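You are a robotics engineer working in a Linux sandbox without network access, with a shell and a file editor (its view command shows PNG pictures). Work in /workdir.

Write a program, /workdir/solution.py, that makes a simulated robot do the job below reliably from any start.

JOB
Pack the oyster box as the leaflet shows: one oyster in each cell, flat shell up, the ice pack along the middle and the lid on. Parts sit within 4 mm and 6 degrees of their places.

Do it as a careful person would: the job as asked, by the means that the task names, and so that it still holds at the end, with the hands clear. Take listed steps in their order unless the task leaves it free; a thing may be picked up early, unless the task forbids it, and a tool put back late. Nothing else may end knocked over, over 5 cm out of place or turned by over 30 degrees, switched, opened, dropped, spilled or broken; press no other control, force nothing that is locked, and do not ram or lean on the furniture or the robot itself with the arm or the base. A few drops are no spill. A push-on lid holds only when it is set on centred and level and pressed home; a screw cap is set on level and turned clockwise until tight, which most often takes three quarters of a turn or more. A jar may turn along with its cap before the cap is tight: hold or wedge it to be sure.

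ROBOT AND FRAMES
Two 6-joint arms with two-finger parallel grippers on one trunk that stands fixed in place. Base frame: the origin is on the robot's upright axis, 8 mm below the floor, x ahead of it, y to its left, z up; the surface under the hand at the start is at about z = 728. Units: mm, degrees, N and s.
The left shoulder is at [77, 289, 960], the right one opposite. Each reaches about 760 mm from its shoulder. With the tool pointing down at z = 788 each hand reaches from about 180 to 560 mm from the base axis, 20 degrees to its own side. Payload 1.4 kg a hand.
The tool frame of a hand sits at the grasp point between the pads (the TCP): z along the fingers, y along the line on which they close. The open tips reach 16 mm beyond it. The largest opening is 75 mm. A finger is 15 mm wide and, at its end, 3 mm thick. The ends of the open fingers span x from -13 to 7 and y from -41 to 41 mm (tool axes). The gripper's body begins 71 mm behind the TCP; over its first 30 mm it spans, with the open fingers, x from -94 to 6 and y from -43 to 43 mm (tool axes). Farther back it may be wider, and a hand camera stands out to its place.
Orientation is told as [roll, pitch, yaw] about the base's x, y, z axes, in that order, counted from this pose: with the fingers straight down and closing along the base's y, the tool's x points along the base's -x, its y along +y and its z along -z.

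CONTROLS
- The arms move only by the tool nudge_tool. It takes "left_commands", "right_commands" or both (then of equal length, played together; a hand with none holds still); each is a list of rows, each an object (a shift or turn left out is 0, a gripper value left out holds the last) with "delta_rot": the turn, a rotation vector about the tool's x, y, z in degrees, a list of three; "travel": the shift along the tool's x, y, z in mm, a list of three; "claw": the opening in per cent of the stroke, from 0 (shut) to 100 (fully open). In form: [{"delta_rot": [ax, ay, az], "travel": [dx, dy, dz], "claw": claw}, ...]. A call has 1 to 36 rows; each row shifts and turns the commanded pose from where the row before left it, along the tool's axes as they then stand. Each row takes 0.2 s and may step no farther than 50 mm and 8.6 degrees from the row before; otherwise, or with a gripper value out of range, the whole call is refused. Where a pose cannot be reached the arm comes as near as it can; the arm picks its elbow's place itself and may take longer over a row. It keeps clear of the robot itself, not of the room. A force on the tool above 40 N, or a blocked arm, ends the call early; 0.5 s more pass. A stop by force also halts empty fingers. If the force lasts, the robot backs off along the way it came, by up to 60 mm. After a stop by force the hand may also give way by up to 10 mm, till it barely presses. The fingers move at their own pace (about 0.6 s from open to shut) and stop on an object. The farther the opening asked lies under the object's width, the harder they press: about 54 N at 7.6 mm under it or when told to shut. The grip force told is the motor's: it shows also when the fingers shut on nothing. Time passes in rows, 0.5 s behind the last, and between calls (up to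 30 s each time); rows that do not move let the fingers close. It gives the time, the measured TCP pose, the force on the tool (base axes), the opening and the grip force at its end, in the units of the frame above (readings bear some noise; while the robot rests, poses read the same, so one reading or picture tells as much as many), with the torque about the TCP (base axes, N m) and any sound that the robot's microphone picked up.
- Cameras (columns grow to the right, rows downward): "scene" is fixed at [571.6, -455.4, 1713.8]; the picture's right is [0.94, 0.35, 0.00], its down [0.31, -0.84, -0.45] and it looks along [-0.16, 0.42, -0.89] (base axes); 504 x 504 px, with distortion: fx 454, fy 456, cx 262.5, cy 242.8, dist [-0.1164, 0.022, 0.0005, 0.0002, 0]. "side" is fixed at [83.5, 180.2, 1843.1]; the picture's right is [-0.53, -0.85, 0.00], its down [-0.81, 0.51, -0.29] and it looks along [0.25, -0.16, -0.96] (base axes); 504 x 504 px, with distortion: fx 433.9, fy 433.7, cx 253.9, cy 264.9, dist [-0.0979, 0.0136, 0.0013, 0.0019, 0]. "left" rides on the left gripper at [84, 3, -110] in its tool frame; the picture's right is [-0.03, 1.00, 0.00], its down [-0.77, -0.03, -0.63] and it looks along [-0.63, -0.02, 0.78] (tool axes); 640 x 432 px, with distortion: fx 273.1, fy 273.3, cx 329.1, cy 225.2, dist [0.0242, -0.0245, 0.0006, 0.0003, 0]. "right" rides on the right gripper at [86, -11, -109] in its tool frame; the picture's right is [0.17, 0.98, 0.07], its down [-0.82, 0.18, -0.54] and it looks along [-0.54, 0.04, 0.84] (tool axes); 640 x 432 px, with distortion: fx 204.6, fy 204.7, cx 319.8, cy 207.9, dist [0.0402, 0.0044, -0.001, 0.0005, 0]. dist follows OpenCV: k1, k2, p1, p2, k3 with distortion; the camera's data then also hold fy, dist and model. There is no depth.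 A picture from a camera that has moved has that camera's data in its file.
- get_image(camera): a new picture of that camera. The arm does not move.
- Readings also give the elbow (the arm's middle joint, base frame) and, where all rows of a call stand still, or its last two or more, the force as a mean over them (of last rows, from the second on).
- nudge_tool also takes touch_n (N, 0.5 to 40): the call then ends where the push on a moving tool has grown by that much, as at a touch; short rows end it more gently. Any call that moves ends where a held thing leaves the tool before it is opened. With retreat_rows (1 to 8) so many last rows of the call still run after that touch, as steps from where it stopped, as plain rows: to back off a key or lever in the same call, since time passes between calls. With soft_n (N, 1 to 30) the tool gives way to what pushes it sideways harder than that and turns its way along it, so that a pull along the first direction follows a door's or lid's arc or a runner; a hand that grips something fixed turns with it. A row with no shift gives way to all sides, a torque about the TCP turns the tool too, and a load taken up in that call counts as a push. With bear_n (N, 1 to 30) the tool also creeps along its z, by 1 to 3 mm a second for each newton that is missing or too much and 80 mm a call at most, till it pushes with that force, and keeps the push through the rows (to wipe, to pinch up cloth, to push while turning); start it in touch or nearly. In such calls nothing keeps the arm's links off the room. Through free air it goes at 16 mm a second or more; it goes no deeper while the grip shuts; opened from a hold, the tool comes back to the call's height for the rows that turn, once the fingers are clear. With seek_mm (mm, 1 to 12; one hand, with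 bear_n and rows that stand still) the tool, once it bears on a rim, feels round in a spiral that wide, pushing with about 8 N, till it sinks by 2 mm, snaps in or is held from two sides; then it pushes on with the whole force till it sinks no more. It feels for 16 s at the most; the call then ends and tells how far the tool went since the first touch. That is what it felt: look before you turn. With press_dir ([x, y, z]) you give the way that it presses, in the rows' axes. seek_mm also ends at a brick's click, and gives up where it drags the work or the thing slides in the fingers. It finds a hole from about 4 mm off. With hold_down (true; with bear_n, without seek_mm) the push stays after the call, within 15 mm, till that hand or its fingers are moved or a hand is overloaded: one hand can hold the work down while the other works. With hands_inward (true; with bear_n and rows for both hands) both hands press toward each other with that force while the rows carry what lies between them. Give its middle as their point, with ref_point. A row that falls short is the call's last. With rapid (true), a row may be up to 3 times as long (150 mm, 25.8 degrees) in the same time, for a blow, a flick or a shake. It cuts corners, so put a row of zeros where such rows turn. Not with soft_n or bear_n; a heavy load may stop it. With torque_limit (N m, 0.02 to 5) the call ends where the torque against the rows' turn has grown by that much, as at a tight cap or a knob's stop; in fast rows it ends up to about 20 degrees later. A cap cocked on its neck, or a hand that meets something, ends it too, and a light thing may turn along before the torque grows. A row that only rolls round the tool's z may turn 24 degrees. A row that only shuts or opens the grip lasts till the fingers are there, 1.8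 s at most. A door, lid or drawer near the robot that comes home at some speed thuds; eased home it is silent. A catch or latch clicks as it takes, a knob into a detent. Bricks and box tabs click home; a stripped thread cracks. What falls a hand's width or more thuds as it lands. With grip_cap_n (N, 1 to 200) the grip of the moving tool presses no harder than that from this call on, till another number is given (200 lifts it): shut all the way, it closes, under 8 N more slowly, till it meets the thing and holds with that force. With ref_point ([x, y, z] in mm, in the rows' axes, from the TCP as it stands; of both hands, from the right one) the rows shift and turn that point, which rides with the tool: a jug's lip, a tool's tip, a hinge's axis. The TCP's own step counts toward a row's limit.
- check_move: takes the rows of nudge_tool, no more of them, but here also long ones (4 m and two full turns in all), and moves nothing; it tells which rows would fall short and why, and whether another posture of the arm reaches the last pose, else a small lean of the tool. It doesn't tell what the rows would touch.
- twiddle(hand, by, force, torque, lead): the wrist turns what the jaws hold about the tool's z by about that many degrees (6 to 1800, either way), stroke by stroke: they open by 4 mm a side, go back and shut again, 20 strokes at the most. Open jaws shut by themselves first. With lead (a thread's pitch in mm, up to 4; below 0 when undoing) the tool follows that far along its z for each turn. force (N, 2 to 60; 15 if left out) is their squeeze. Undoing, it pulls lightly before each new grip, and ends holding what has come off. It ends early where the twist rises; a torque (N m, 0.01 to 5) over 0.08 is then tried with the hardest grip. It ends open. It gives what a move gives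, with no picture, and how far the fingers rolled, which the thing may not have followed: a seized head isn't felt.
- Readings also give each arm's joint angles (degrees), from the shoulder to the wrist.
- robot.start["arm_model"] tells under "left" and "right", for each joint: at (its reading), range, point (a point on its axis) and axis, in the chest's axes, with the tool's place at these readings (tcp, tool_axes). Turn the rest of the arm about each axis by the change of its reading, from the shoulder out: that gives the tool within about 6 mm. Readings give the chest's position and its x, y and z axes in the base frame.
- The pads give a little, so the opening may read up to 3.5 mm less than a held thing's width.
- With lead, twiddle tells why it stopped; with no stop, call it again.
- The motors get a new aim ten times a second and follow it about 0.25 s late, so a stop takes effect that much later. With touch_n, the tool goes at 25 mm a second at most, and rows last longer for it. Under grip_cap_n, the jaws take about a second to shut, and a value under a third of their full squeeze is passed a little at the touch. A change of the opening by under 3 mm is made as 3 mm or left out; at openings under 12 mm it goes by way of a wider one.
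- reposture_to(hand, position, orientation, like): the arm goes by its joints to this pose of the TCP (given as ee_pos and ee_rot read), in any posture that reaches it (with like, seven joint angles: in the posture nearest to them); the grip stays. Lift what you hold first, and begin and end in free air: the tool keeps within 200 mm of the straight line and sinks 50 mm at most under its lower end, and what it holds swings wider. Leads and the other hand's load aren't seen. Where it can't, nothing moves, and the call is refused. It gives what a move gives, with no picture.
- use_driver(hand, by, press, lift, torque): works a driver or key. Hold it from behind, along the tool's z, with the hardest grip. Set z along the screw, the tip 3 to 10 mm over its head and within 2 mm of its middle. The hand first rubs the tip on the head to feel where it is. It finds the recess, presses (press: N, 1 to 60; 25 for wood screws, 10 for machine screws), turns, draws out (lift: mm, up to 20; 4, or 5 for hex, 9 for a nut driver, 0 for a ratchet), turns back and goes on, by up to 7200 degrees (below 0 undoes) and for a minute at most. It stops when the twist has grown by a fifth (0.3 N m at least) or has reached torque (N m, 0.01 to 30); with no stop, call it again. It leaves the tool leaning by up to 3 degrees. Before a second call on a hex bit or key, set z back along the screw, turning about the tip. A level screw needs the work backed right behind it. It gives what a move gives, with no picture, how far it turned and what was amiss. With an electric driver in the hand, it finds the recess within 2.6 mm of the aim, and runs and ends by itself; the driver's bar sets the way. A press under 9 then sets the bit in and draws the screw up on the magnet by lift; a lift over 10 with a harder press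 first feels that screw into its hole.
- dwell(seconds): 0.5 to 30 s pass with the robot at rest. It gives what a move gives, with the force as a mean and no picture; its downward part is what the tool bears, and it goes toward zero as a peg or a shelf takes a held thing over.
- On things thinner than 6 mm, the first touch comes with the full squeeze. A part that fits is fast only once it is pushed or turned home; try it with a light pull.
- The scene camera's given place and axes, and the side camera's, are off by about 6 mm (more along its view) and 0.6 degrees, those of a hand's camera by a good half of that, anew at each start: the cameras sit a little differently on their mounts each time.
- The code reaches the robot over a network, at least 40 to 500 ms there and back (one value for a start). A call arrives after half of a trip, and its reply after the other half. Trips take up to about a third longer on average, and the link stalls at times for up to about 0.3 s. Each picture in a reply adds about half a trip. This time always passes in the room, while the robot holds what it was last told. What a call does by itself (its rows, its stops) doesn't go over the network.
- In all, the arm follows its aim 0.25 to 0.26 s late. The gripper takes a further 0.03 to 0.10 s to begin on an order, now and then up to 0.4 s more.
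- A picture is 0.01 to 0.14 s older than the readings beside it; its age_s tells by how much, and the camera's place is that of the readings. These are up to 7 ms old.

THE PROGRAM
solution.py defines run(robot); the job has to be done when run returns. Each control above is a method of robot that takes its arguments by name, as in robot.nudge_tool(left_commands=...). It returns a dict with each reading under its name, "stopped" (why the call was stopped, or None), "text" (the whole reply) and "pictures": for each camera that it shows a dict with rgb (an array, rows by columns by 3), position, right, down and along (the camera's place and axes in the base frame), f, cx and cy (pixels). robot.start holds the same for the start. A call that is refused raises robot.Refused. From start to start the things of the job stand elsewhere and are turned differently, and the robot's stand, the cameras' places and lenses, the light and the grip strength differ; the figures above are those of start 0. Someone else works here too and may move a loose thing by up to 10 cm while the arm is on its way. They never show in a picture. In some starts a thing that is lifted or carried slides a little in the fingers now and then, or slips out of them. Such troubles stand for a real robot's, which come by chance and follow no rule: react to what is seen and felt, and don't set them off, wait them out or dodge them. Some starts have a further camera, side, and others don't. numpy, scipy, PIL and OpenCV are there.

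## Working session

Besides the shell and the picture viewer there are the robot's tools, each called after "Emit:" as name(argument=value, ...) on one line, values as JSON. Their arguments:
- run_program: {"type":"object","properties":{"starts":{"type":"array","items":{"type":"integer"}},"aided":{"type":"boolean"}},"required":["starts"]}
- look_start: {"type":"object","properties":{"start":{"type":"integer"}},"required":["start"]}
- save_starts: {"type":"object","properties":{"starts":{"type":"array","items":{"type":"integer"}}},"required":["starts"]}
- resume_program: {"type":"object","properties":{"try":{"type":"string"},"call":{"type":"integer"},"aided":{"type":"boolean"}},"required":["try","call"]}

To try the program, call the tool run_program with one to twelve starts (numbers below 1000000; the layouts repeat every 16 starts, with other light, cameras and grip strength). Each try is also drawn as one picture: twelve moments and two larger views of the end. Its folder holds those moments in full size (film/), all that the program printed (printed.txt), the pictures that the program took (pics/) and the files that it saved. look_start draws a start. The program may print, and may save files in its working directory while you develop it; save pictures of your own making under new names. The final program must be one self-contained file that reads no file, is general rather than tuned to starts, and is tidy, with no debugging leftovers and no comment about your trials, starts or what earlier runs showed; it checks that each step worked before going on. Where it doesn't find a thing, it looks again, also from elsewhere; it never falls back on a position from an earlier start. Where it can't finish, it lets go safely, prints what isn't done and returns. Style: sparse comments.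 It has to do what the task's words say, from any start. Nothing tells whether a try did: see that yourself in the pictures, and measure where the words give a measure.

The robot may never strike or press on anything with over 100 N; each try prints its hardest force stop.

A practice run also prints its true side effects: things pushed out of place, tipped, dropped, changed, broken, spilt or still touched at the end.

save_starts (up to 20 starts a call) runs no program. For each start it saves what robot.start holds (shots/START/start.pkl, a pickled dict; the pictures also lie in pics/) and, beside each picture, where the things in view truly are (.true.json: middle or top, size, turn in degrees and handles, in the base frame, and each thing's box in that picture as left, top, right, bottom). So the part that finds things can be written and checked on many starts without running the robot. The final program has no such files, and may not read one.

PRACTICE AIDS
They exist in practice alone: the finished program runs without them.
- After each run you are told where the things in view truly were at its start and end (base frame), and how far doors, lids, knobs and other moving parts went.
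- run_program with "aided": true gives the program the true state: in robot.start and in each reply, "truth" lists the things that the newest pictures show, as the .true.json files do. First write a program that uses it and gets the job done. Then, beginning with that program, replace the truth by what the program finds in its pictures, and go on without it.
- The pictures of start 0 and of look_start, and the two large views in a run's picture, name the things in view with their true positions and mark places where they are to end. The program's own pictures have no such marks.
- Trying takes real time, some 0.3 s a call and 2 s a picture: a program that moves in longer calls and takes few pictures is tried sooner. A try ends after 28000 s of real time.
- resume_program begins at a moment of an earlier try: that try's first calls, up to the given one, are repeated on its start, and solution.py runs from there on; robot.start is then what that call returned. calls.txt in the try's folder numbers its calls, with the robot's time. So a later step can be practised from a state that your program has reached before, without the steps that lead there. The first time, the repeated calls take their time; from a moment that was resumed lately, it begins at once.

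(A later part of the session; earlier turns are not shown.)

```bash
cd /workdir/dev; cat x_6.py; cat x_1.py; cat build.py; python3 build.py hooks x_1 x_6; cat ../src/07_arm.py ../src/08_plan.py
```

```text
STEPS=STEPS[:2];PATIENCE=2
_hs=Job.hold_suits;_seen=set()
def _hold(s,e):
    if e.part.kind=='short divider' and not _seen:_seen.add(1);L('SAY forced put back');return False
    return _hs(s,e)
Job.hold_suits=_hold
RESUME={}
def run(robot):
    key=round(robot.start['time_s'])
    job=begin(robot,RESUME.get(key))
    try:
        if key not in RESUME:job.persist(job.survey,3);job.attempt(job.prepare_box,3)
        elif len(RESUME[key])>2:job.recover()
        for step in STEPS:
            if step[0] in job.left_to_do:job.pack(*step)
    except Exception:P(_tb.format_exc())
    try:
        job.withdraw()
    except Exception:P(_tb.format_exc())
    L('END',job.left_to_do)
import sys,glob
s=''.join(open(f).read() for f in sorted(glob.glob('/workdir/src/*.py')))
for f in sys.argv[1:]:s+='\n'+open(f'/workdir/dev/{f}.py').read()
compile(s,'solution.py','exec');open('/workdir/solution.py','w').write(s)


# ---------------------------------------------------------------- moving an arm

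FRICTION = np.array([0.5, 0.15, 0.9, 0.75, 0.72, 0.62])
LEAST_TURN = np.array([0.35, 0.22, 0.55, 0, 0, 0])


class Arm:
    """One arm: its readings, the aim that its motors were last given, and its calibration."""

    def __init__(self, robot, side):
        self.robot, self.side = robot, side
        self.errors, self.friction, self.gains = ERROR_MEAN.astype(float), FRICTION, np.eye(3)
        self.home = np.array([35.0 if side == "left" else -35.0, 10, 90, 70, 0, 0])
        self.q = self.reply = self.load = self.held = None
        self.read(robot.start)
        self.aim = self.q
        self.lens = View(robot.start["pictures"][side])
        self.stated_mount = self.mount = inverse(forward(side, self.q)) @ self.lens.pose
        self.camera_shape = camera_shape(self.mount[:3, 3])

    def read(self, reply):
        self.reply = reply
        roll, pitch, yaw = self.reading("ee_rot")
        q = backward(self.side, shift(*self.reading("ee_pos")) @ turn_z(yaw) @ turn_y(pitch) @ turn_x(roll) @ DOWN)
        sign = 1 if self.side == "left" else -1
        joints = (np.delete(self.reading("joint angles"), 2) - [0, 0, 0, 0, 90, 0]) * [-sign, 1, 1, 1, sign, sign]
        self.q = q if np.all(np.abs(q - joints) < 1) else joints

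    def reading(self, name):
        return self.reply[f"{self.side}_{name}"]

    @property
    def gap(self):
        return self.reading("finger_gap")

    @property
    def lag(self):
        return self.aim - self.q

    @property
    def angles(self):
        """What the motors would read here if they pulled against nothing but gravity."""
        return self.q - self.errors[1] * MOTOR_GAIN * self.lag

    @property
    def pose(self):
        return self.pose_at(self.angles)

    def pose_at(self, q):
        return true_links(self.side, self.errors, q)[-1]

    def solve(self, poses):
        """The angles at which the hand truly has these poses."""
        poses = poses @ inverse(from_twist(self.errors[3]))
        stated = faded(self.side, inverse(from_twist(self.errors[2])), backward(self.side, poses)) @ poses
        q = backward(self.side, stated) - self.errors[0]
        return q + self.errors[1] * gravity_torque(q)

    def above(self, pose, height):
        """The pose raised, and leaning outward as far as the arm needs to reach it."""
        place = shift(*raised(pose, height)[:3, 3])
        axis = unit(np.cross((place - SHOULDER[self.side])[:3, 3], UP))
        for lean in range(12):
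            leaned = place @ from_twist([0, 0, 0, *lean * axis]) @ inverse(place) @ raised(pose, height)
            if joint_room(self.solve(leaned)) > 2:
                return leaned
        return raised(pose, height)

    def solids(self, q=None, gap=None):
        """Upper arm, forearm, wrist, hand, camera and what the hand holds."""
        links = true_links(self.side, self.errors, self.angles if q is None else q)
        hand = hand_shape(int(np.clip(round(self.gap if gap is None else gap), 0, STROKE)))
        shapes = UPPER_ARM_SHAPE, FOREARM_SHAPE, WRIST_SHAPE, hand, self.camera_shape
        load = [self.load.at(links[-1] @ self.held)] if self.load else []
        return [Solid(shape, pose) for shape, pose in zip(shapes, links + links[-1:])] + load

    def resync(self):
        """Makes the aim known again by setting it to where the arm stands."""
        self.aim = self.q
        with suppress(self.robot.Refused):
            self.read(self.robot.reposture_to(hand=self.side, position=list(self.reading("ee_pos")),
                                              orientation=list(self.reading("ee_rot"))))

    def fine_steps(self, a, b):
        distance, angle = difference(forward(self.side, a), forward(self.side, b))
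        return [b] if distance < 48 and angle < 8.4 else self.fine_steps(a, (a + b) / 2) + self.fine_steps((a + b) / 2, b)

    def send(self, path, gap=None, touching=False):
        path = [q for a, b in zip([self.aim, *path], path) for q in self.fine_steps(a, b)]
        for first in range(0, len(path), 36):
            piece = path[first:first + 36]
            poses = [forward(self.side, q) for q in [self.aim] + piece]
            twists = [to_twist(inverse(a) @ b).tolist() for a, b in zip(poses, poses[1:])]
            rows = [{"travel": twist[:3], "delta_rot": twist[3:]} for twist in twists]
            if gap is not None:
                rows[0]["claw"] = float(np.clip(100 * gap / STROKE, 0, 100))
            self.read(self.robot.nudge_tool(**{f"{self.side}_commands": rows}))
            self.aim, stopped = piece[-1], self.reply["stopped"]
            if stopped or "short" in self.reply["text"]:
                self.resync()
                if stopped or not touching:
                    raise Trouble(f"the {self.side} arm was stopped: {stopped or 'it fell short'}")

    def lead(self, q, way):
        """How far the aim has to run ahead of joints that turn this way (-1 to 1) against their friction."""
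        load = np.abs(gravity_torque(q)) * (0, 1, 0, 0, 0, 0)
        return way * (self.friction + 0.14 * load) - 0.03 * load

    def follow(self, path, gap=None, touching=False):
        """Takes the joints through these angles."""
        path = np.array([self.angles, *path])
        if np.min(joint_room(path[1:])) < min(0, joint_room(path[0])):
            raise Trouble(f"the {self.side} arm does not reach there")
        way, rows = np.zeros(6), []
        for before, q in zip(path, path[1:]):
            way = np.where(np.abs(q - before) > 0.08 / len(path), np.sign(q - before), way)
            rows += [before + self.lead(q, way)] * (not rows) + [q + self.lead(q, way)]
        rows += rows[-1:] * 2 + [path[-1] + self.lead(path[-1], 0)]
        if self.load:
            rows = [q + self.stretch(q, GRIPS[self.load.kind].weight * UP) for q in rows]
        self.send(np.clip(rows, JOINT_LOW - 2, JOINT_HIGH + 2), gap, touching)
        if not touching:
            self.learn((path[-1] - self.angles) * np.abs(way), way)

    def learn(self, miss, way):
        """Shares out a miss in free air between the joints' friction and a drift of the aim."""
        sway = np.linalg.inv(self.levers(self.aim)) * np.repeat((0.75, 0.1), 3)
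        drift, noise = sway @ sway.T, np.diag(np.where(way, 0.09, 1))
        weighed = np.linalg.solve(drift + noise, miss)
        weighed /= max(1, np.sqrt(miss @ weighed) / 3)
        self.aim = self.aim - drift @ weighed
        self.friction = np.clip(self.friction + 0.1 * way * (noise @ weighed), FRICTION - 0.5, FRICTION + 0.5)

    def travel(self, waypoints, step=40.0, gap=None):
        """Moves through these joint angles, easing in and out."""
        path, here = [], self.angles
        for goal in waypoints:
            count = 2
            while True:
                share = np.arange(count + 1) / count
                leg = [here + (goal - here) * s for s in share - 0.12 * np.sin(2 * np.pi * share)]
                poses = [forward(self.side, q) for q in leg]
                if np.all(np.max([difference(a, b) for a, b in zip(poses, poses[1:])], 0) < (step, 8.2)):
                    break
                count += 1 + count // 8
            path, here = path + leg[1:], goal
        self.follow(path, gap)

    def levers(self, q):
        """How the hand shifts and turns, in the base's axes, per degree of each joint."""
        pose = self.pose_at(q)
        twists = np.array([to_twist(inverse(pose) @ self.pose_at(q + step)) * 100 for step in 0.01 * np.eye(6)])
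        return block_diag(pose[:3, :3], pose[:3, :3]) @ twists.T

    def steer(self, pose, step=8.0, gap=None, touching=False):
        """Moves the hand in a straight line. The wrist stands in for turns too small for the heavy joints."""
        start, path = self.angles, self.solve(np.array(between(self.pose, pose, step, 3)))
        if np.isnan(path).any():
            raise Trouble(f"the {self.side} arm does not reach there")
        stay = np.abs(path - start).max(0) < LEAST_TURN
        levers = np.diag([1, 1, 0.4, 0.7, 0.7, 3]) @ self.levers(path[-1])
        instead = np.linalg.lstsq(levers[:, 3:], levers @ ((path[-1] - start) * stay), rcond=None)[0]
        path[:, 3:] += np.linspace(0, instead, len(path) + 1)[1:]
        self.follow(np.where(stay, start, path), gap, touching)

    def settle(self, pose, tolerance, rounds, touching=False):
        """Repeats a move until the hand is there, asking for a little less each time."""
        for tolerance in tolerance * 1.15 ** np.arange(rounds):
            miss = np.linalg.norm([*(self.pose - pose)[:3, 3], 1.5 * yaw_of(self.pose @ inverse(pose))])
            if miss < tolerance and difference(self.pose, pose)[1] < 1.5:
                break
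            self.steer(pose, 6, touching=touching)

    def expect_down_at(self, pose, tolerance):
        if (self.pose - pose)[2, 3] > tolerance:
            self.send([self.angles])
            raise Trouble(f"the {self.side} hand came down on something")

    def stretch(self, q, force):
        return force @ self.levers(q)[:3] / (1000 * DEG) * (1 / MOTOR_GAIN + self.errors[1])

    def straining(self, q, force):
        """The aim at which the hand, if it is held at these angles, pushes with this force."""
        stretch = self.stretch(q, force)
        return np.clip(q + stretch + self.lead(q, np.clip(stretch, -1, 1)), JOINT_LOW - 2, JOINT_HIGH + 2)

    def press(self, force):
        for shares in (0.15, 0.3, 0.5, 0.7, 0.9, 1, 1, 1), (0.6, 0.3, 0, 0):
            self.send([self.straining(self.angles, share * force) for share in shares], touching=True)

    def set_gap(self, gap):
        self.send([self.aim], gap)

    def loosen(self, gap):
        """Opens the fingers from a hold, short of wedging them between two walls; tells whether there was room."""
        held = self.gap
        self.set_gap(gap)
        if self.gap < min(gap, STROKE - 5) - 0.8:
            gap = self.gap - 0.7
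            self.set_gap(0)
            if gap < held + 1.5:
                return False
            self.set_gap(gap)
        return True

    def picture(self):
        view = View(self.robot.get_image(camera=self.side)["pictures"][self.side])
        q = backward(self.side, view.pose @ inverse(self.stated_mount))
        if np.all(np.abs(q - self.q) < 3):
            self.q = q
        view.arm, view.q, view.lag, view.pose = self, self.q, self.lag, self.pose @ self.mount
        view.rgb = cv2.transform(view.rgb, self.gains)
        return view


# ---------------------------------------------------------------- planning

# Where the pads may take a thing and how high, its width there, the way that they close, how far the hand may lean,
# and the weight in N that it then bears.
Grip = namedtuple("Grip", "places height width yaw pitch roll weight")
GRIPS = {
    "long divider": Grip([(x, 0) for x in (0, -14, 14, -66, 66)], 28, 4, 0, 30, 8, 0),
    "short divider": Grip([(x, 0) for x in (-22, 22, -55, 55)], 28, 4, 0, 30, 8, 0),
    "oyster": Grip([(-8, 0)], 21.8, 51.5, 0, 40, 12, 0.55),
    "overturned oyster": Grip([(-8, 0)], 8.6, 51.5, 0, 45, 4, 0.55),
    "ice pack": Grip([(x, 0) for x in (0, -22, 22, -73, 73)], 11.5, 54, 0, 45, 12, 1.3),
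    "lid": Grip([(x, 0) for x in (0, -15, 15)], 22.5, 15.4, 0, 30, 12, 0.8),
    "block": Grip([(x, y) for x in (-75, 75) for y in (-47, 47)], 18, 16, 90, 40, 0, 0),
    "box": Grip([(x, y) for x in (0, -41, 41, -83, 83) for y in (-105, 105)], 59, 6, 0, 30, 0, 0),
}
PAD, TIP = (-2, 0, 7.5), [(5, 0, 14.8), (-6.7, 0, 13.4)]
Leg = namedtuple("Leg", "part arm taking holding goal strain")
STRETCHED = (-25, 48, 30, 55, -30, -105), (25, 62, 33, 80, 30, 105)


@lru_cache(None)
def all_grasps(kind, scale):
    """The hand's poses in the thing's frame as it takes it and as it then holds it, and what each costs."""
    grip, taking, holding, costs = GRIPS[kind], [], [], []
    for (x, y), yaw, pitch, roll in itertools.product(grip.places, (0, 180), range(-grip.pitch, grip.pitch + 1, 5),
                                                      range(-grip.roll, grip.roll + 1, 4)):
        hand = turn_z(grip.yaw + yaw) @ turn_y(pitch) @ DOWN @ inverse(shift(*PAD))
        higher = {"ice pack": 0.22, "oyster": -0.15, "overturned oyster": 0.45}.get(kind, 0) * abs(roll)
        place = shift(x * scale, y * scale, grip.height * scale + higher - apply(hand, TIP)[:, 2].min() - 7.3)
        if kind == "overturned oyster":
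            place = inverse(on_flat_shell(scale)) @ place
        taking.append(place @ turn_x(roll) @ hand)
        holding.append(taking[-1] if "oyster" in kind or kind == "ice pack" else place @ hand)
        costs.append((pitch / 20) ** 2 + (roll / 6) ** 2 + (x / 40) ** 2)
    return np.array(taking), np.array(holding), np.array(costs)


def grasps(part):
    """Like all_grasps, but grasps like those that have just failed cost more."""
    taking, holding, costs = all_grasps(part.aspect, part.scale)
    for failed in part.failed_grasps:
        costs = costs + [1.5 * (max(difference(pose, failed)) < 9) for pose in taking]
    return taking, holding, costs


def room_to_trunk(arm, q, enough):
    """The robot keeps its hands well off its trunk, and goes by its readings in that."""
    pose = forward(arm.side, q)
    return min(Solid(shape, pose).clearance(TRUNK, enough + 14) for shape in (hand_shape(STROKE), arm.camera_shape)) - 14


def room(arm, q, scene, gap=None, enough=15.0):
    """The least distance between the arm, with its load, and anything else."""
    least = room_to_trunk(arm, q, enough)
    for k, (solid, margin) in enumerate(zip(arm.solids(q, gap), (10, 10, 10, 0, 3, 0))):
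        for other in scene + [TRUNK] * (k > 1):
            least = min(least, solid.clearance(other, enough + margin + other.berth) - margin - other.berth)
    return least


def misfit(pose, goals):
    """How far a pose is from the nearest goal, as a share of what the job allows."""
    return min(np.max(np.divide(difference(pose, goal), (4, 6))) for goal in goals)


def information(view, part, scene):
< truncated lines 309-368 >
..., scene, gap) > margin for q in path[1:])

        def lifted(q, angle):
            return [np.clip(q + (0, -angle, 0, angle, 0, 0), JOINT_LOW, JOINT_HIGH)] * (angle > 0)

        drawn_in = np.r_[(start[0] + goal[0]) / 2, 0, 100, 75, (start[4:] + goal[4:]) / 2]
        outward = [arm.solve(shift(x, 0, z) @ arm.pose) for x, z in ((30, 0), (70, 0), (70, 20), (120, 0), (120, 30))]
        ways_out = [[]] + [[q] for q in outward if joint_room(q) > 0]
        for margin, clear, middle, (first, last) in itertools.product(
                (at_ends - 3, min(at_ends, 7) - 3), ways_out, ([], [drawn_in], [arm.home]),
                sorted(itertools.product((0, 6, 14, 26), repeat=2), key=sum)):
            waypoints = clear + lifted([start, *clear][-1], first) + middle + lifted(goal, last) + [goal]
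            if all(free(tuple(a), tuple(b), margin) for a, b in zip([start] + waypoints, waypoints)):
                return waypoints
        raise Trouble(f"there is no free way for the {arm.side} arm")

    def viewpoint(self, arms, parts, known=(), keep_clear=(), stretched=False):
        """The arm and the joint angles whose picture would add most to the known views of these parts."""
        choices = []
        for arm in arms:
            scene = self.obstacles(arm) + [Solid(solid.shape, solid.pose, 15) for solid in keep_clear]
            screens = self.table.parts + self.other(arm).solids()[:5] + [TRUNK]
            before = [np.eye(6) + sum(information(view, part, screens) for view in known) for part in parts]
            postures = self.random.uniform(*STRETCHED, (400, 6)) if stretched else self.postures_facing(arm, parts[0].middle)
            for q in itertools.islice((q for q in postures if room(arm, q, scene, enough=30) > 28), 50):
                view = copy(arm.lens)
                view.pose = arm.pose_at(q) @ arm.mount
                gain = sum(np.linalg.slogdet(old + information(view, part, screens))[1] - np.linalg.slogdet(old)[1]
                           for old, part in zip(before, parts))
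                choices.append((gain / len(parts) - np.abs(q - arm.q).max() / 200, arm, q))
        if not choices:
            raise Trouble(f"no hand can look at the {parts[0].kind}")
        return max(choices, key=lambda choice: choice[0])[1:]

    def postures_facing(self, arm, point, count=3000):
        """Joint angles at which the camera faces the point, the nearest first."""
        poses = np.tile(np.eye(4), (count, 1, 1))
        angles = self.random.uniform(-1, 1, (count, 3)) * (180, 35, 35)
        poses[:, :3, :3] = Rotation.from_euler("zyx", angles, degrees=True).as_matrix() @ DOWN[:3, :3]
        rays = unit(self.random.uniform((-0.45, -0.4, 1), (0.45, -0.05, 1), (count, 3)))
        sights = apply(arm.mount, rays * np.linspace(190, 550, count)[:, None])
        poses[:, :3, 3] = point - np.einsum("nij,nj->ni", poses[:, :3, :3], sights)
        q = arm.solve(poses)
        return q[(joint_room(q) > 2) & (poses[:, 2, 3] > self.table.height + 100)]

    def opening(self, arm, part, pose):
        """The finger gap that leaves as much room to the part as to its neighbours."""
        width, q, scene = GRIPS[part.kind].width * self.table.scale, arm.solve(pose), self.things(part)[:-1]
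        if joint_room(q) < 0:
            raise Trouble(f"the {arm.side} arm does not reach there")
        gaps = np.minimum(width + np.arange(4, 25, 2), STROKE)
        return max(gaps, key=lambda gap: min((gap - width) / 2, round(room(arm, q, scene, gap)) + 2))

    def relay_spots(self, part):
        """Poses on the ice or on the table at which a thing may be put down to be taken anew."""
        grid = Area((200, -300), (640, 300), 20).grid.reshape(-1, 2)
        spots = np.array([shift(x, y, self.table.height) for x, y in grid[covers(self.table.surely_top, grid, 30)]])
        spots = (spots[:, None] @ [turn_z(yaw) for yaw in range(0, 360, 20)]).reshape(-1, 4, 4)
        for other in self.table.without(part):
            near = np.flatnonzero(covers(other.corners, spots[:, :3, 3], -part.shape.radius - 10))
            points = outlines(part.shape.corners, spots[near])
            on_ice = covers(other.corners, points, 10).all(1) & (other.kind == "pan")
            spots[near[on_ice], 2, 3] += ICE_LEVEL
            spots = np.delete(spots, near[covers(other.corners, points, -10).any(1) & ~on_ice], 0)
        return spots[self.random.permutation(len(spots))[:1200]]

    def reach_costs(self, part, poses, hands):
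        """For each pose of a part, each arm and each grasp: how near the joints come to their limits."""
        low = poses[:, None] @ hands
        high = raised(low, 55 if "divider" in part.kind and self.in_box(poses).all() else 35)
        spare = np.stack([np.minimum(joint_room(arm.solve(low)), joint_room(arm.solve(high))) for arm in self.arms], 1)
        return np.where(spare > 3, 12 / np.maximum(spare, 3), np.inf)

    def assignment(self, parts, slots):
        """The least cost of giving each part a slot, and the pairs, the easiest first. A slot is a list of poses."""
        taking, holding, costs = all_grasps(parts[0].kind, self.table.scale)
        starts = self.reach_costs(parts[0], np.array([part.pose for part in parts]), taking) + costs
        goals = self.table.the("box").pose @ slots
        ends = np.array([self.reach_costs(parts[0], poses, holding).min(0) for poses in goals])
        totals = np.minimum((starts[:, None] + ends).min((2, 3)), 8 + np.minimum((ends + costs).min((1, 2)), 50))
        in_the_way = np.array([self.in_box(part.pose) for part in parts])
        totals += (0.1 * np.minimum(starts.min((1, 2)), 50) - 100 * in_the_way)[:, None]
        totals -= 100 * np.array([[misfit(part.pose, poses) < 5 for poses in goals] for part in parts])
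        pairs = sorted(zip(*linear_sum_assignment(totals)), key=lambda pair: totals[pair])
        return sum(totals[pair] for pair in pairs), [(parts[i], slots[j]) for i, j in pairs]

    def upending(self, oyster, hands):
        """The stations at which an oyster, stood on one end and let go, tips onto its cupped shell."""
        stands = [shift(42 * end * oyster.scale) @ turn_y(tilt * end) @ shift(*-oyster.scale * np.r_[42 * end, 0, OYSTER_RIM])
                  for end in (1, -1) for tilt in (75, 84)]
        poses = (self.relay_spots(oyster)[:400, None] @ stands).reshape(-1, 4, 4)
        slant = np.arccos(-poses[:, 2, :3] @ hands[:, :3, 2].T) / DEG
        costs = np.where(slant < 61, (slant / 30) ** 2 - 12 * poses[:, 2, 2, None], np.inf)
        return Stations(self, oyster, poses, hands, costs[:, None])

    def stroke(self, oyster):
        """The arm and the two poses of its hand between which the fingertips roll an oyster off its side."""
        facing = np.arctan2(-oyster.pose[0, 2], oyster.pose[1, 2]) / DEG
        frame = shift(*oyster.middle[:2], self.table.floor(oyster.middle) + 17) @ turn_z(facing)
        taking, _, costs = grasps(oyster)
        ends = frame @ [shift(y=22), shift(y=-25)]
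        leg = self.choose([Stations(self, oyster, [pose], taking, costs) for pose in ends])[1]
        if leg is None:
            raise Trouble("no hand can roll the oyster off its side")
        return leg.arm, ends @ leg.taking

    def carry(self, part, goals):
        """The next carry that brings the part toward one of the goals, if there is one."""
        taking, holding, costs = grasps(part)
        if part.kind == "ice pack":
            costs = np.where(np.abs(holding[:, 0, 3]) < 36, costs, np.inf)
        start = Stations(self, part, [part.pose], taking, costs)
        end = self.upending(part, holding) if overturned(part.pose) else Stations(self, part, goals, holding)
        total, leg = self.choose([start, end])
        if total > 10 and part.kind in ("oyster", "ice pack") and len(spots := self.relay_spots(part)):
            detour = 6 + 3 * (part.kind == "oyster") * (spots[:, 2, 3, None, None] < self.table.height + 1)
            if overturned(part.pose):
                spots = spots @ on_flat_shell(part.scale)
            relay = Stations(self, part, spots, holding, detour), Stations(self, part, spots, taking, costs)
            total, leg = min((total, leg), self.choose([start, *relay, end]), key=lambda choice: choice[0])
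        return leg

    def choose(self, plan):
        """The least cost of going by these stations, and the first leg of that way."""
        while all(stations.costs.size for stations in plan):
            total, picks = cheapest(plan)
            if total == np.inf:
                break
            if all([stations.checked(index) for stations, index in picks]):
                (start, first), (end, (place, arm, grasp)) = picks[:2]
                return total, Leg(start.part, self.arms[arm], start.hands[grasp], end.hands[grasp], end.poses[place],
                                  start.costs[first])
        return np.inf, None

    def ease(self, part, poses):
        """The cost of the best grasp of the part at each pose, whatever is in the way."""
        taking, _, costs = grasps(part)
        easy = costs < 3.5
        return Stations(self, part, poses, taking[easy], costs[easy]).costs.min((1, 2))

    def slides(self, part, reach, *ignored):
        """Straight ways on which the part can slide over the table: four poses on each, and what each costs."""
        steps = np.arange(-reach, reach + 1, 12)
        moves = np.array(list(itertools.product(steps, steps, range(-24, 25, 8))))
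        moves = moves[covers(self.table.surely_top, part.pose[:3, 3] + moves, 8)]
        moves = moves[np.linalg.norm(moves[:, :2], axis=1) < 1.2 * reach]
        ways = np.array([[shift(share * x, share * y) @ part.pose @ turn_z(share * yaw)
                          for share in (0.25, 0.5, 0.75, 1)] for x, y, yaw in moves])
        free = np.ones(len(ways), bool)
        for other in self.table.without(part, *self.table.riders(part), *ignored):
            if part.clearance(other, 2 * reach) < 1.5 * reach:
                for k, margin in ((3, 9), (2, 6), (1, 3), (0, 0)):
                    free[free] = ~covers(other.corners, outlines(self.bulk(part), ways[free, k]), -margin).any(1)
        return ways[free], np.linalg.norm(moves[free] / (40, 40, 15), axis=1)

    def bulk(self, part):
        return apply(inverse(part.pose), np.vstack([each.corners for each in (part, *self.table.riders(part))]))

    def slide(self, part, goals, extra, *ignored):
        taking, holding, costs = grasps(part)
        return self.choose([Stations(self, part, [part.pose], taking, costs, ignored),
                            Stations(self, part, goals, holding, extra[:, None, None], ignored)])[1]

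    def box_slide(self):
        """A short slide of the box that brings its cells well within reach and clear of the trunk, if one is needed."""
        box, oyster = self.table.the("box"), self.table.the("oyster")
        ways, costs = self.slides(box, 36)
        poses = np.vstack([[box.pose], ways[:, -1]])
        cells = [shift(*np.multiply((x, y, FLOOR), box.scale)) @ turn_z(90) for x, y in CELLS]
        strain = np.minimum(np.max([self.ease(oyster, poses @ cell) for cell in cells], 0), 8)
        strain += 6 * ramp((poses[:, None] @ cells)[..., 0, 3].min(1) - TRUNK.shape.high[0], 80, 55)
        extra = 3 * (strain[1:] - strain[0]) + costs
        return self.slide(box, poses[1:], np.where((extra < -1.5) & (costs < 1.5), extra, np.inf))

    def slides_into_reach(self, part):
        """The slides that bring a part nearer: of its block if it stands in one, and of the lid if that is in the way."""
        lid, block = self.table.the("lid"), self.table.the("block")
        if self.ease(part, [part.pose]) < 3.5:
            return []
        if part.kind in ("lid", "ice pack") and part.pose[2, 3] < self.table.height + 5:
            ways, costs = self.slides(part, 156)
            leg = self.slide(part, ways[:, -1], costs + 3 * self.ease(part, ways[:, -1]))
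            return [leg] if leg else []
        if part not in self.table.riders(block):
            return []
        ways, costs = self.slides(block, 180, lid)
        for rider in self.table.riders(block)[::-1]:
            costs = costs + 1.5 * self.ease(rider, ways[:, -1] @ inverse(block.pose) @ rider.pose)
            ways, costs = ways[costs < np.inf], costs[costs < np.inf]
        lid_ways, lid_costs = self.slides(lid, 132)
        lid_goals = np.vstack([[lid.pose], lid_ways[:, -1]])
        lid_costs = np.r_[0, 2 + lid_costs + self.ease(lid, lid_goals[1:]) / 2]
        best = np.inf, []
        for k in np.argsort(costs)[:800]:
            swept = np.vstack([apply(pose, self.bulk(block)) for pose in ways[k, 1:]])
            extra = np.where(covers(swept, outlines(lid.shape.corners, lid_goals), -9).any(1), np.inf, lid_costs)
            if costs[k] + extra.min() < best[0]:
                legs = [self.slide(lid, lid_goals[[extra.argmin()]], np.zeros(1))] if extra.argmin() else []
                legs.append(self.slide(block, ways[[k], -1], np.zeros(1), lid))
                best = (costs[k] + extra.min(), legs) if all(legs) else best
        return best[1]


class Stations:
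    """Poses of a part, with the cost of each arm's grasps there. Collisions are checked only when it matters."""

    def __init__(self, planner, part, poses, hands, extra=0.0, ignored=()):
        self.arms, self.scene = planner.arms, planner.things(part, *ignored)
        self.part, self.poses, self.hands, self.done = part, np.reshape(poses, (-1, 4, 4)), hands, set()
        batches = np.array_split(self.poses, len(poses) // 100 + 1)
        self.costs = extra + np.vstack([planner.reach_costs(part, batch, hands) for batch in batches])

    def checked(self, index):
        """Whether this cost was final already; if not, it is now."""
        if index in self.done:
            return True
        self.done.add(index)
        arm, gap = self.arms[index[1]], GRIPS[self.part.kind].width * self.part.scale + 6
        hand = self.poses[index[0]] @ self.hands[index[2]]
        space = min(room(arm, arm.solve(hand), self.scene, gap, 6), room_to_trunk(arm, arm.solve(raised(hand, 35)), 6))
        self.costs[index] += 10 / (space + 4) if space > -3.2 else np.inf
        return False


def cheapest(plan):
    """The least cost of a plan of one or two carries, and the entry that it uses at each of its stations."""
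    def least(costs):
        return np.unravel_index(costs.argmin(), costs.shape)

    first = plan[0].costs + plan[1].costs
    if len(plan) == 2:
        index = least(first)
        return first[index], list(zip(plan, [(0, *index[1:]), index]))
    second = plan[2].costs + plan[3].costs.min(0)
    totals = first.min((1, 2)) + second.min((1, 2))
    spot = totals.argmin()
    down, up = least(first[spot]), least(second[spot])
    goal = plan[3].costs[:, up[0], up[1]].argmin()
    return totals[spot], list(zip(plan, [(0, *down), (spot, *down), (spot, *up), (goal, *up)]))
```

Emit:
run_program(starts=[76,78])

```text
start 76: the program ran to its end; ended at 618 s after 214 calls; force stops 0; side effects: none; picture: runs/035_start76/film.png
truly, at the start (base frame, mm): oyster box middle [350.0, 246.0, 762.0], turned -88.0 degrees; long divider middle [460.0, 588.0, 756.0], turned -107.0 degrees; short divider middle [501.0, 582.0, 756.0], turned 67.0 degrees; short divider middle [533.0, 569.0, 756.0], turned 67.0 degrees; cupped oyster middle [432.0, -9.0, 752.0], turned 88.0 degrees; cupped oyster middle [470.0, -76.0, 752.0], turned 141.0 degrees; cupped oyster middle [471.0, -174.0, 752.0], turned -100.0 degrees; cupped oyster middle [341.0, -42.0, 752.0], turned -119.0 degrees; cupped oyster middle [348.0, -135.0, 752.0], turned 66.0 degrees; cupped oyster middle [356.0, -211.0, 752.0], turned -156.0 degrees; ice pack middle [621.0, -183.0, 738.0], turned 88.0 degrees; box lid middle [235.0, 552.0, 743.0], turned -87.0 degrees; ice pan middle [402.0, -105.0, 738.0], turned -83.0 degrees; leaflet middle [669.0, 216.0, 853.0], turned -76.0 degrees; divider block middle [501.0, 582.0, 739.0], turned -113.0 degrees
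truly, at the end (base frame, mm): oyster box middle [365.0, 247.0, 762.0], turned -88.0 degrees; long divider middle [365.0, 247.0, 753.0], turned 92.0 degrees; short divider middle [364.0, 286.0, 753.0], turned 2.0 degrees; short divider middle [366.0, 208.0, 753.0], turned 2.0 degrees; cupped oyster middle [432.0, -9.0, 752.0], turned 88.0 degrees; cupped oyster middle [470.0, -76.0, 752.0], turned 141.0 degrees; cupped oyster middle [471.0, -174.0, 752.0], turned -100.0 degrees; cupped oyster middle [341.0, -42.0, 752.0], turned -119.0 degrees; cupped oyster middle [348.0, -135.0, 752.0], turned 66.0 degrees; cupped oyster middle [356.0, -211.0, 752.0], turned -156.0 degrees; ice pack middle [621.0, -183.0, 738.0], turned 88.0 degrees; box lid middle [235.0, 552.0, 743.0], turned -87.0 degrees; divider block middle [498.0, 579.0, 739.0], turned -113.0 degrees; yellow gift tin middle [491.0, -710.0, 740.0], turned 67.0 degrees; ice pan middle [402.0, -105.0, 738.0], turned -83.0 degrees

start 78: the program ran to its end; ended at 671 s after 250 calls; force stops 0; side effects: none; picture: runs/035_start78/film.png
truly, at the start (base frame, mm): oyster box middle [450.0, 105.0, 758.0], turned -139.0 degrees; long divider middle [599.0, 390.0, 751.0], turned -103.0 degrees; short divider middle [635.0, 381.0, 751.0], turned 77.0 degrees; short divider middle [671.0, 373.0, 751.0], turned 77.0 degrees; cupped oyster middle [392.0, -157.0, 746.0], turned 75.0 degrees; cupped oyster middle [377.0, -224.0, 746.0], turned 123.0 degrees; cupped oyster middle [357.0, -314.0, 746.0], turned 86.0 degrees; cupped oyster middle [299.0, -109.0, 746.0], turned 39.0 degrees; cupped oyster middle [280.0, -188.0, 746.0], turned 33.0 degrees; cupped oyster middle [258.0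, -267.0, 746.0], turned 27.0 degrees; ice pack middle [575.0, -222.0, 732.0], turned 168.0 degrees; box lid middle [451.0, 437.0, 738.0], turned -99.0 degrees; ice pan middle [322.0, -206.0, 732.0], turned -108.0 degrees
truly, at the end (base frame, mm): oyster box middle [446.0, 102.0, 758.0], turned -139.0 degrees; long divider middle [445.0, 102.0, 748.0], turned 41.0 degrees; short divider middle [632.0, 377.0, 746.0], turned 77.0 degrees; short divider middle [678.0, 374.0, 751.0], turned 78.0 degrees; cupped oyster middle [392.0, -157.0, 746.0], turned 75.0 degrees; cupped oyster middle [377.0, -224.0, 746.0], turned 123.0 degrees; cupped oyster middle [357.0, -314.0, 746.0], turned 86.0 degrees; cupped oyster middle [299.0, -109.0, 746.0], turned 39.0 degrees; cupped oyster middle [280.0, -188.0, 746.0], turned 33.0 degrees; cupped oyster middle [258.0, -267.0, 746.0], turned 27.0 degrees; ice pack middle [575.0, -222.0, 732.0], turned 168.0 degrees; box lid middle [451.0, 437.0, 738.0], turned -99.0 degrees; ice pan middle [322.0, -206.0, 732.0], turned -108.0 degrees; yellow gift tin middle [218.0, -757.0, 733.0], turned -15.0 degrees; divider block middle [642.0, 382.0, 733.0], turned -102.0 degrees
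Trying again: the short divider does not go back into the block.
Trying again: the short divider does not go back into the block.
```

```bash
cd /workdir/runs/035_start78; grep -n "SAY\|Trying\|END\|Trouble" out.txt | head -30; tail -75 out.txt | cut -c1-220; cat ../../dev/hooks.py | head -80
```

```text
54:128 t364   SAY forced put back
93:156 t435 SAY Trying again: the short divider does not go back into the block.
137:189 t519 SAY Trying again: the short divider does not go back into the block.
209:    raise Trouble(f"the {errand.part.kind} does not go back into the block")
210:sol_dev.Trouble: the short divider does not go back into the block
252:250 t671 END ['short divider']
221 t602    traced [2.4 -0.3 17.6|1.0 -0.9 -0.1]
221 t602   wiggled [2.4 -0.3 17.6|1.0 -0.9 -0.1]
Traceback (most recent call last):
  File "solution.py", line 2386, in run
    if step[0] in job.left_to_do:job.pack(*step)
                                 ~~~~~~~~^^^^^^^
  File "solution.py", line 2243, in pack
    self.persist(lambda: self.advance(parts, slots), 7 + 3 * len(parts))
    ~~~~~~~~~~~~^^^^^^^^^^^^^^^^^^^^^^^^^^^^^^^^^^^^^^^^^^^^^^^^^^^^^^^^
  File "solution.py", line 2220, in persist
    if not step():
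           ~~~~^^
  File "solution.py", line 2243, in <lambda>
    self.persist(lambda: self.advance(parts, slots), 7 + 3 * len(parts))
                         ~~~~~~~~~~~~^^^^^^^^^^^^^^
  File "solution.py", line 2314, in g
    try: r = f(*a, **k)
             ~^^^^^^^^^
  File "solution.py", line 2155, in advance
    self.put(self.errand)
    ~~~~~~~~^^^^^^^^^^^^^
  File "solution.py", line 2314, in g
    try: r = f(*a, **k)
             ~^^^^^^^^^
  File "solution.py", line 2097, in put
    return self.put_divider(errand)
           ~~~~~~~~~~~~~~~~^^^^^^^^
  File "solution.py", line 2115, in put_divider
    self.stand_in_block(errand)
    ~~~~~~~~~~~~~~~~~~~^^^^^^^^
  File "solution.py", line 2049, in stand_in_block
    raise Trouble(f"the {errand.part.kind} does not go back into the block")
sol_dev.Trouble: the short divider does not go back into the block

222 t604 steer [0.0 -0.0 -10.0|0.0 0.0 0.0] -> [-3.8 -0.2 -6.7|-0.1 0.6 -0.1]
222 t604 PUT short divider
224 t606  align#58 block 0.98 202 [-0.5  0.4  1.7  0.   0.1  0.4]
224 t606  align#59 short divider 0.98 87 [ 0.  -0.  -0.3  0.  -0.3 -0. ]
224 t606  align#60 short divider 0.98 86 [ 0.  -0.  -0.2  0.  -2.5 -0. ]
225 t608  steer [0.1 -0.7 10.5|-0.2 -0.5 -0.5] -> [-0.1 0.5 -1.3|0.0 0.1 -0.3]
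226 t608  align#61 block 0.98 192 [-0.6  0.1  1.8  0.2  0.1 -0. ]
226 t608  align#62 short divider 0.98 86 [ 0.  -0.  -0.2  0.  -0.3 -0. ]
226 t608  align#63 short divider 0.98 84 [ 0.   0.  -0.5 -0.  -1.4  0. ]
227 t616   traced [6.4 -1.2 16.8|0.7 -1.3 -0.3]
227 t616  wiggled [6.4 -1.2 16.8|0.7 -1.3 -0.3]
228 t618  steer [5.3 -1.0 -7.9|0.6 -0.3 -0.3] -> [-0.3 -1.4 -0.2|0.9 -0.0 -0.0]
229 t618  align#64 block 0.99 196 [1.5 1.7 2.8 0.2 0.1 0.3]
229 t618  align#65 short divider 0.98 86 [ 0.   0.  -0.5 -0.  -0.4  0. ]
229 t618  align#66 short divider 0.98 87 [ 0.   0.  -0.9 -0.  -1.   0. ]
230 t620  steer [-0.7 0.6 2.4|0.6 -0.1 -0.3] -> [2.8 -1.0 2.3|0.1 -0.4 -0.1]
231 t622  steer [2.8 -1.0 2.3|0.1 -0.4 -0.1] -> [-1.7 0.0 -0.5|0.3 0.0 0.0]
232 t623  steer [-1.7 0.0 -0.5|0.3 0.0 0.0] -> [2.5 -0.3 6.7|0.3 -0.7 -0.1]
233 t625  steer [2.5 -0.3 6.7|0.3 -0.7 -0.1] -> [-0.3 0.4 -4.1|0.2 0.2 0.3]
234 t627  steer [-0.3 0.4 -4.1|0.2 0.2 0.3] -> [-2.1 -1.0 -2.1|0.1 0.5 -0.1]
235 t628  steer [-2.1 -1.0 -2.1|0.1 0.5 -0.1] -> [-2.6 0.1 -2.5|0.4 0.6 0.1]
236 t636   traced [6.8 -3.6 14.6|0.2 -1.3 -0.4]
236 t636  wiggled [6.8 -3.6 14.6|0.2 -1.3 -0.4]
237 t638  steer [9.1 -4.1 -10.0|0.2 -1.3 -0.4] -> [-0.8 -1.3 -1.7|-0.0 0.1 -0.2]
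238 t638  align#67 block 0.99 196 [-1.5  0.1  2.4  0.1  0.   0.3]
238 t638  align#68 short divider 0.98 86 [ 0.  -0.  -0.4  0.  -0.4 -0. ]
238 t638  align#69 short divider 0.98 87 [ 0.  -0.  -0.7  0.  -1.5  0. ]
239 t640  steer [-0.7 -2.6 0.8|-0.4 1.1 -0.6] -> [-1.0 -0.9 -1.9|0.2 0.5 -0.3]
240 t642  steer [-1.0 -0.9 -1.9|0.2 0.5 -0.3] -> [6.0 -1.9 10.5|0.2 -1.5 -0.0]
241 t644  steer [6.0 -1.9 10.5|0.2 -1.5 -0.0] -> [0.1 -0.6 1.4|0.7 0.2 0.1]
242 t646  steer [0.1 -0.6 1.4|0.7 0.2 0.1] -> [-2.1 -0.4 -0.4|1.0 0.4 0.0]
243 t647  steer [-2.1 -0.4 -0.4|1.0 0.4 0.0] -> [0.2 0.1 1.2|1.1 -0.2 0.1]
244 t655   traced [5.6 -2.5 15.2|0.2 -1.8 -0.2]
244 t655  wiggled [5.6 -2.5 15.2|0.2 -1.8 -0.2]
245 t657 steer [-0.0 -0.0 12.0|0.0 0.0 0.0] -> [-0.1 -0.3 11.7|0.1 0.1 -0.0]
245 t657 RELEASE [-0.2 11.6 12.7  8.3  2.7 -0.3]
246 t658  gap 28.1 -> 28.3 F 0
247 t661  steer [3.5 -0.8 -21.7|0.0 0.0 0.0] -> [0.6 -1.0 -1.6|0.4 -0.2 -0.0]
248 t662  steer [-2.9 -0.3 -21.9|0.3 0.8 -0.0] -> [-1.0 0.5 -3.4|0.8 0.3 0.1]
249 t664  gap 75.0 -> 74.5 F 0
250 t671 END ['short divider']


# ---- dev hooks
import pickle as _pickle, time as _time
np.set_printoptions(precision=2, suppress=True, linewidth=200)
_out = open('out.txt', 'w')
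_truth = open('truth.pkl', 'wb')
def P(*a): print(*a, file=_out, flush=True)
class Spy:
    def __init__(s, robot):
        s.r = robot; s.start = robot.start; s.Refused = robot.Refused; s.n = 0; s.f = open('texts.txt', 'w'); s.truth = robot.start.get('truth'); s.t = 0
    def __getstate__(s): return {}
    def __getattr__(s, name):
        if name.startswith('__'): raise AttributeError(name)
        def call(**k):
            t = _time.time(); r = getattr(s.r, name)(**k); s.n += 1; s.t = r.get('time_s', s.t)
            if r.get('truth') and name == 'get_image': _pickle.dump((s.n, r['truth']), _truth); _truth.flush()
            print(s.n, name, {a: len(b) if 'commands' in a else b for a, b in k.items()}, 'real %.1f' % (_time.time() - t), r['text'].replace('\n', ' | '), file=s.f, flush=True)
            return r
        return call
import os as _os, glob as _glob, traceback as _tb
_G = {'spy': None, 'depth': 0, 'k': 0}
def _err(a, b):
    t = to_twist(shift(*-b[:3, 3]) @ a @ inverse(b) @ shift(*b[:3, 3])); return '[%.1f %.1f %.1f|%.1f %.1f %.1f]' % tuple(t)
def L(*a): P('%d t%.0f' % (_G['spy'].n, _G['spy'].t) + ' ' * _G['depth'], *a)
def _wrap(cls, name, before=None, after=None):
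    f = getattr(cls, name) if cls else globals()[name]
    def g(*a, **k):
        if before: before(*a, **k)
        _G['depth'] += 1
        try: r = f(*a, **k)
        finally: _G['depth'] -= 1
        if after: after(r, *a, **k)
        return r
    setattr(cls, name, g) if cls else globals().__setitem__(name, g)
_follow = open('follow.pkl', 'wb'); _aligns = open('aligns.pkl', 'wb')
def _b_follow(s, *a, **k): _G['from'] = s.angles
def _a_follow(r, s, path, *a, **k): _pickle.dump((_G['spy'].n, s.side, _G['from'], np.array(path), r, s.angles, s.friction.copy(), s.load and s.load.kind), _follow); _follow.flush()
_wrap(Arm, 'follow', _b_follow, _a_follow)
_wrap(Arm, 'steer', lambda s, p, *a, **k: _G.update(e=_err(s.pose, p)), lambda r, s, p, *a, **k: L('steer', _G['e'], '->', _err(s.pose, p)))
_wrap(Arm, 'press', lambda s, *a, **k: _G.update(p=s.pose), lambda r, s, f, *a, **k: L('press', f, 'moved', _err(s.pose, _G['p'])))
_wrap(Arm, 'set_gap', None, lambda r, s, g, *a, **k: L('gap %.1f -> %.1f F %.0f' % (g, s.gap, s.reading('gripper_force'))))
_wrap(Arm, 'read', None, lambda r, s, rep: [L('TEXT', l) for l in rep.get('text', '').split('\n') if any(w in l.lower() for w in ('sound', 'heard', 'short', 'stop', 'click', 'thud'))] if _G['spy'] else 0)
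def _desc(g): return 'x%.0f p%.0f r%.0f' % (apply(g, PAD)[0], np.arcsin(g[2, 0]) / DEG, np.arcsin(g[2, 1]) / DEG)
_wrap(Job, 'grip', lambda s, l: L('GRIP', l.arm.side, l.part.kind, l.part.pose[:3, 3].round(), _desc(l.taking), 'to', l.goal[:3, 3].round()))
_wrap(Planner, 'lean', None, lambda r, *a: L('lean', to_twist(r[0])[3:5].round(), '%.1f' % r[1]))
_wrap(Job, 'release', lambda s, a: s.errand and s.errand.part is a.load and L('RELEASE', to_twist(inverse(s.errand.goal) @ a.pose @ a.held).round(1)))
_wrap(Job, 'put', lambda s, e: L('PUT', e.part.kind))
_wrap(Errand, 'expect_below', lambda s, h: L('height %.1f' % s.height))
_wrap(Errand, 'trace', None, lambda r, s, o: L('traced', _err(s.arm.pose, s.hand(*o[-1]))))
_wrap(Errand, 'wiggle', None, lambda r, s, t, b, *a: L('wiggled', _err(s.arm.pose, s.hand(b))))
_wrap(Job, 'misfit', None, lambda r, s, p, slot: r < 5 and L('MISFIT %.2f' % r, p.kind, min((to_twist(inverse(g) @ p.pose).round(1) for g in s.table.the('box').pose @ slot), key=lambda t: abs(t[5]))))
_wrap(Job, 'recover', lambda s: L('RECOVER', s.part.kind))
_wrap(Job, 'locate', None, lambda r, s, p: L('LOCATED', p.kind, p.pose[:3, 3].round()))
_wrap(Job, 'advance', lambda s, *a: save(s))
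_wrap(Job, 'recover', lambda s: save(s))
_wrap(Table, 'find_pan', lambda s, v, p: _pickle.dump([_bare(x) for x in v], open('views.pkl', 'wb')))
_print = print
def print(*a, **k):
    if not k: L('SAY', *a)
    _print(*a, **k)
def _bare(v):
    v = copy(v); v.arm = None; v.rgb = cv2.imencode('.jpg', v.rgb[..., ::-1], [1, 97])[1]; return v
def _lite(p): return (p.kind, p.pose.copy()) if isinstance(p, Part) and p.kind != 'pan' else None
def _b_align(part, *a, **k): _G['a'] = part.pose
def _a_align(r, part, views, scene, spread, *a, **k):
    if _G.get('quiet'): return
    _G['k'] += 1; L('align#%d' % _G['k'], part.kind, '%.2f %.0f' % r, to_twist(inverse(_G['a']) @ part.pose).round(1))
    _pickle.dump((_G['k'], _G['job'].table.scale, part.kind, _G['a'], part.pose, [_bare(v) for v in views], [_lite(p) for p in scene if p is not part and _lite(p)], spread), _aligns); _aligns.flush()
_wrap(None, 'recognise', _b_align, _a_align)
_wrap(Table, 'search', None, lambda r, s, p, *a: L('SEARCH', p.kind, r[0].pose[:3, 3].round(), '%.2f %.0f' % r[1]))
_wrap(None, 'best_fit', lambda *a, **k: _G.update(quiet=1), lambda r, *a, **k: _G.update(quiet=0))
Part.failed_grasps = (); Solid.berth = 0; Errand.tries = 0
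def save(job):
    keep = [(a.robot, a.reply) for a in job.arms]
    for a in job.arms: a.robot, a.reply = None, {k: v for k, v in a.reply.items() if k != 'pictures'}
    _pickle.dump(job, open('ck_%d.pkl' % _G['spy'].n, 'wb')); L('ck')
    for a, k in zip(job.arms, keep): a.robot, a.reply = k
class _Un(_pickle.Unpickler):
    def find_class(s, m, n): return globals()[n] if n in globals() and isinstance(globals()[n], type) and 'numpy' not in m else super().find_class(m, n)
```

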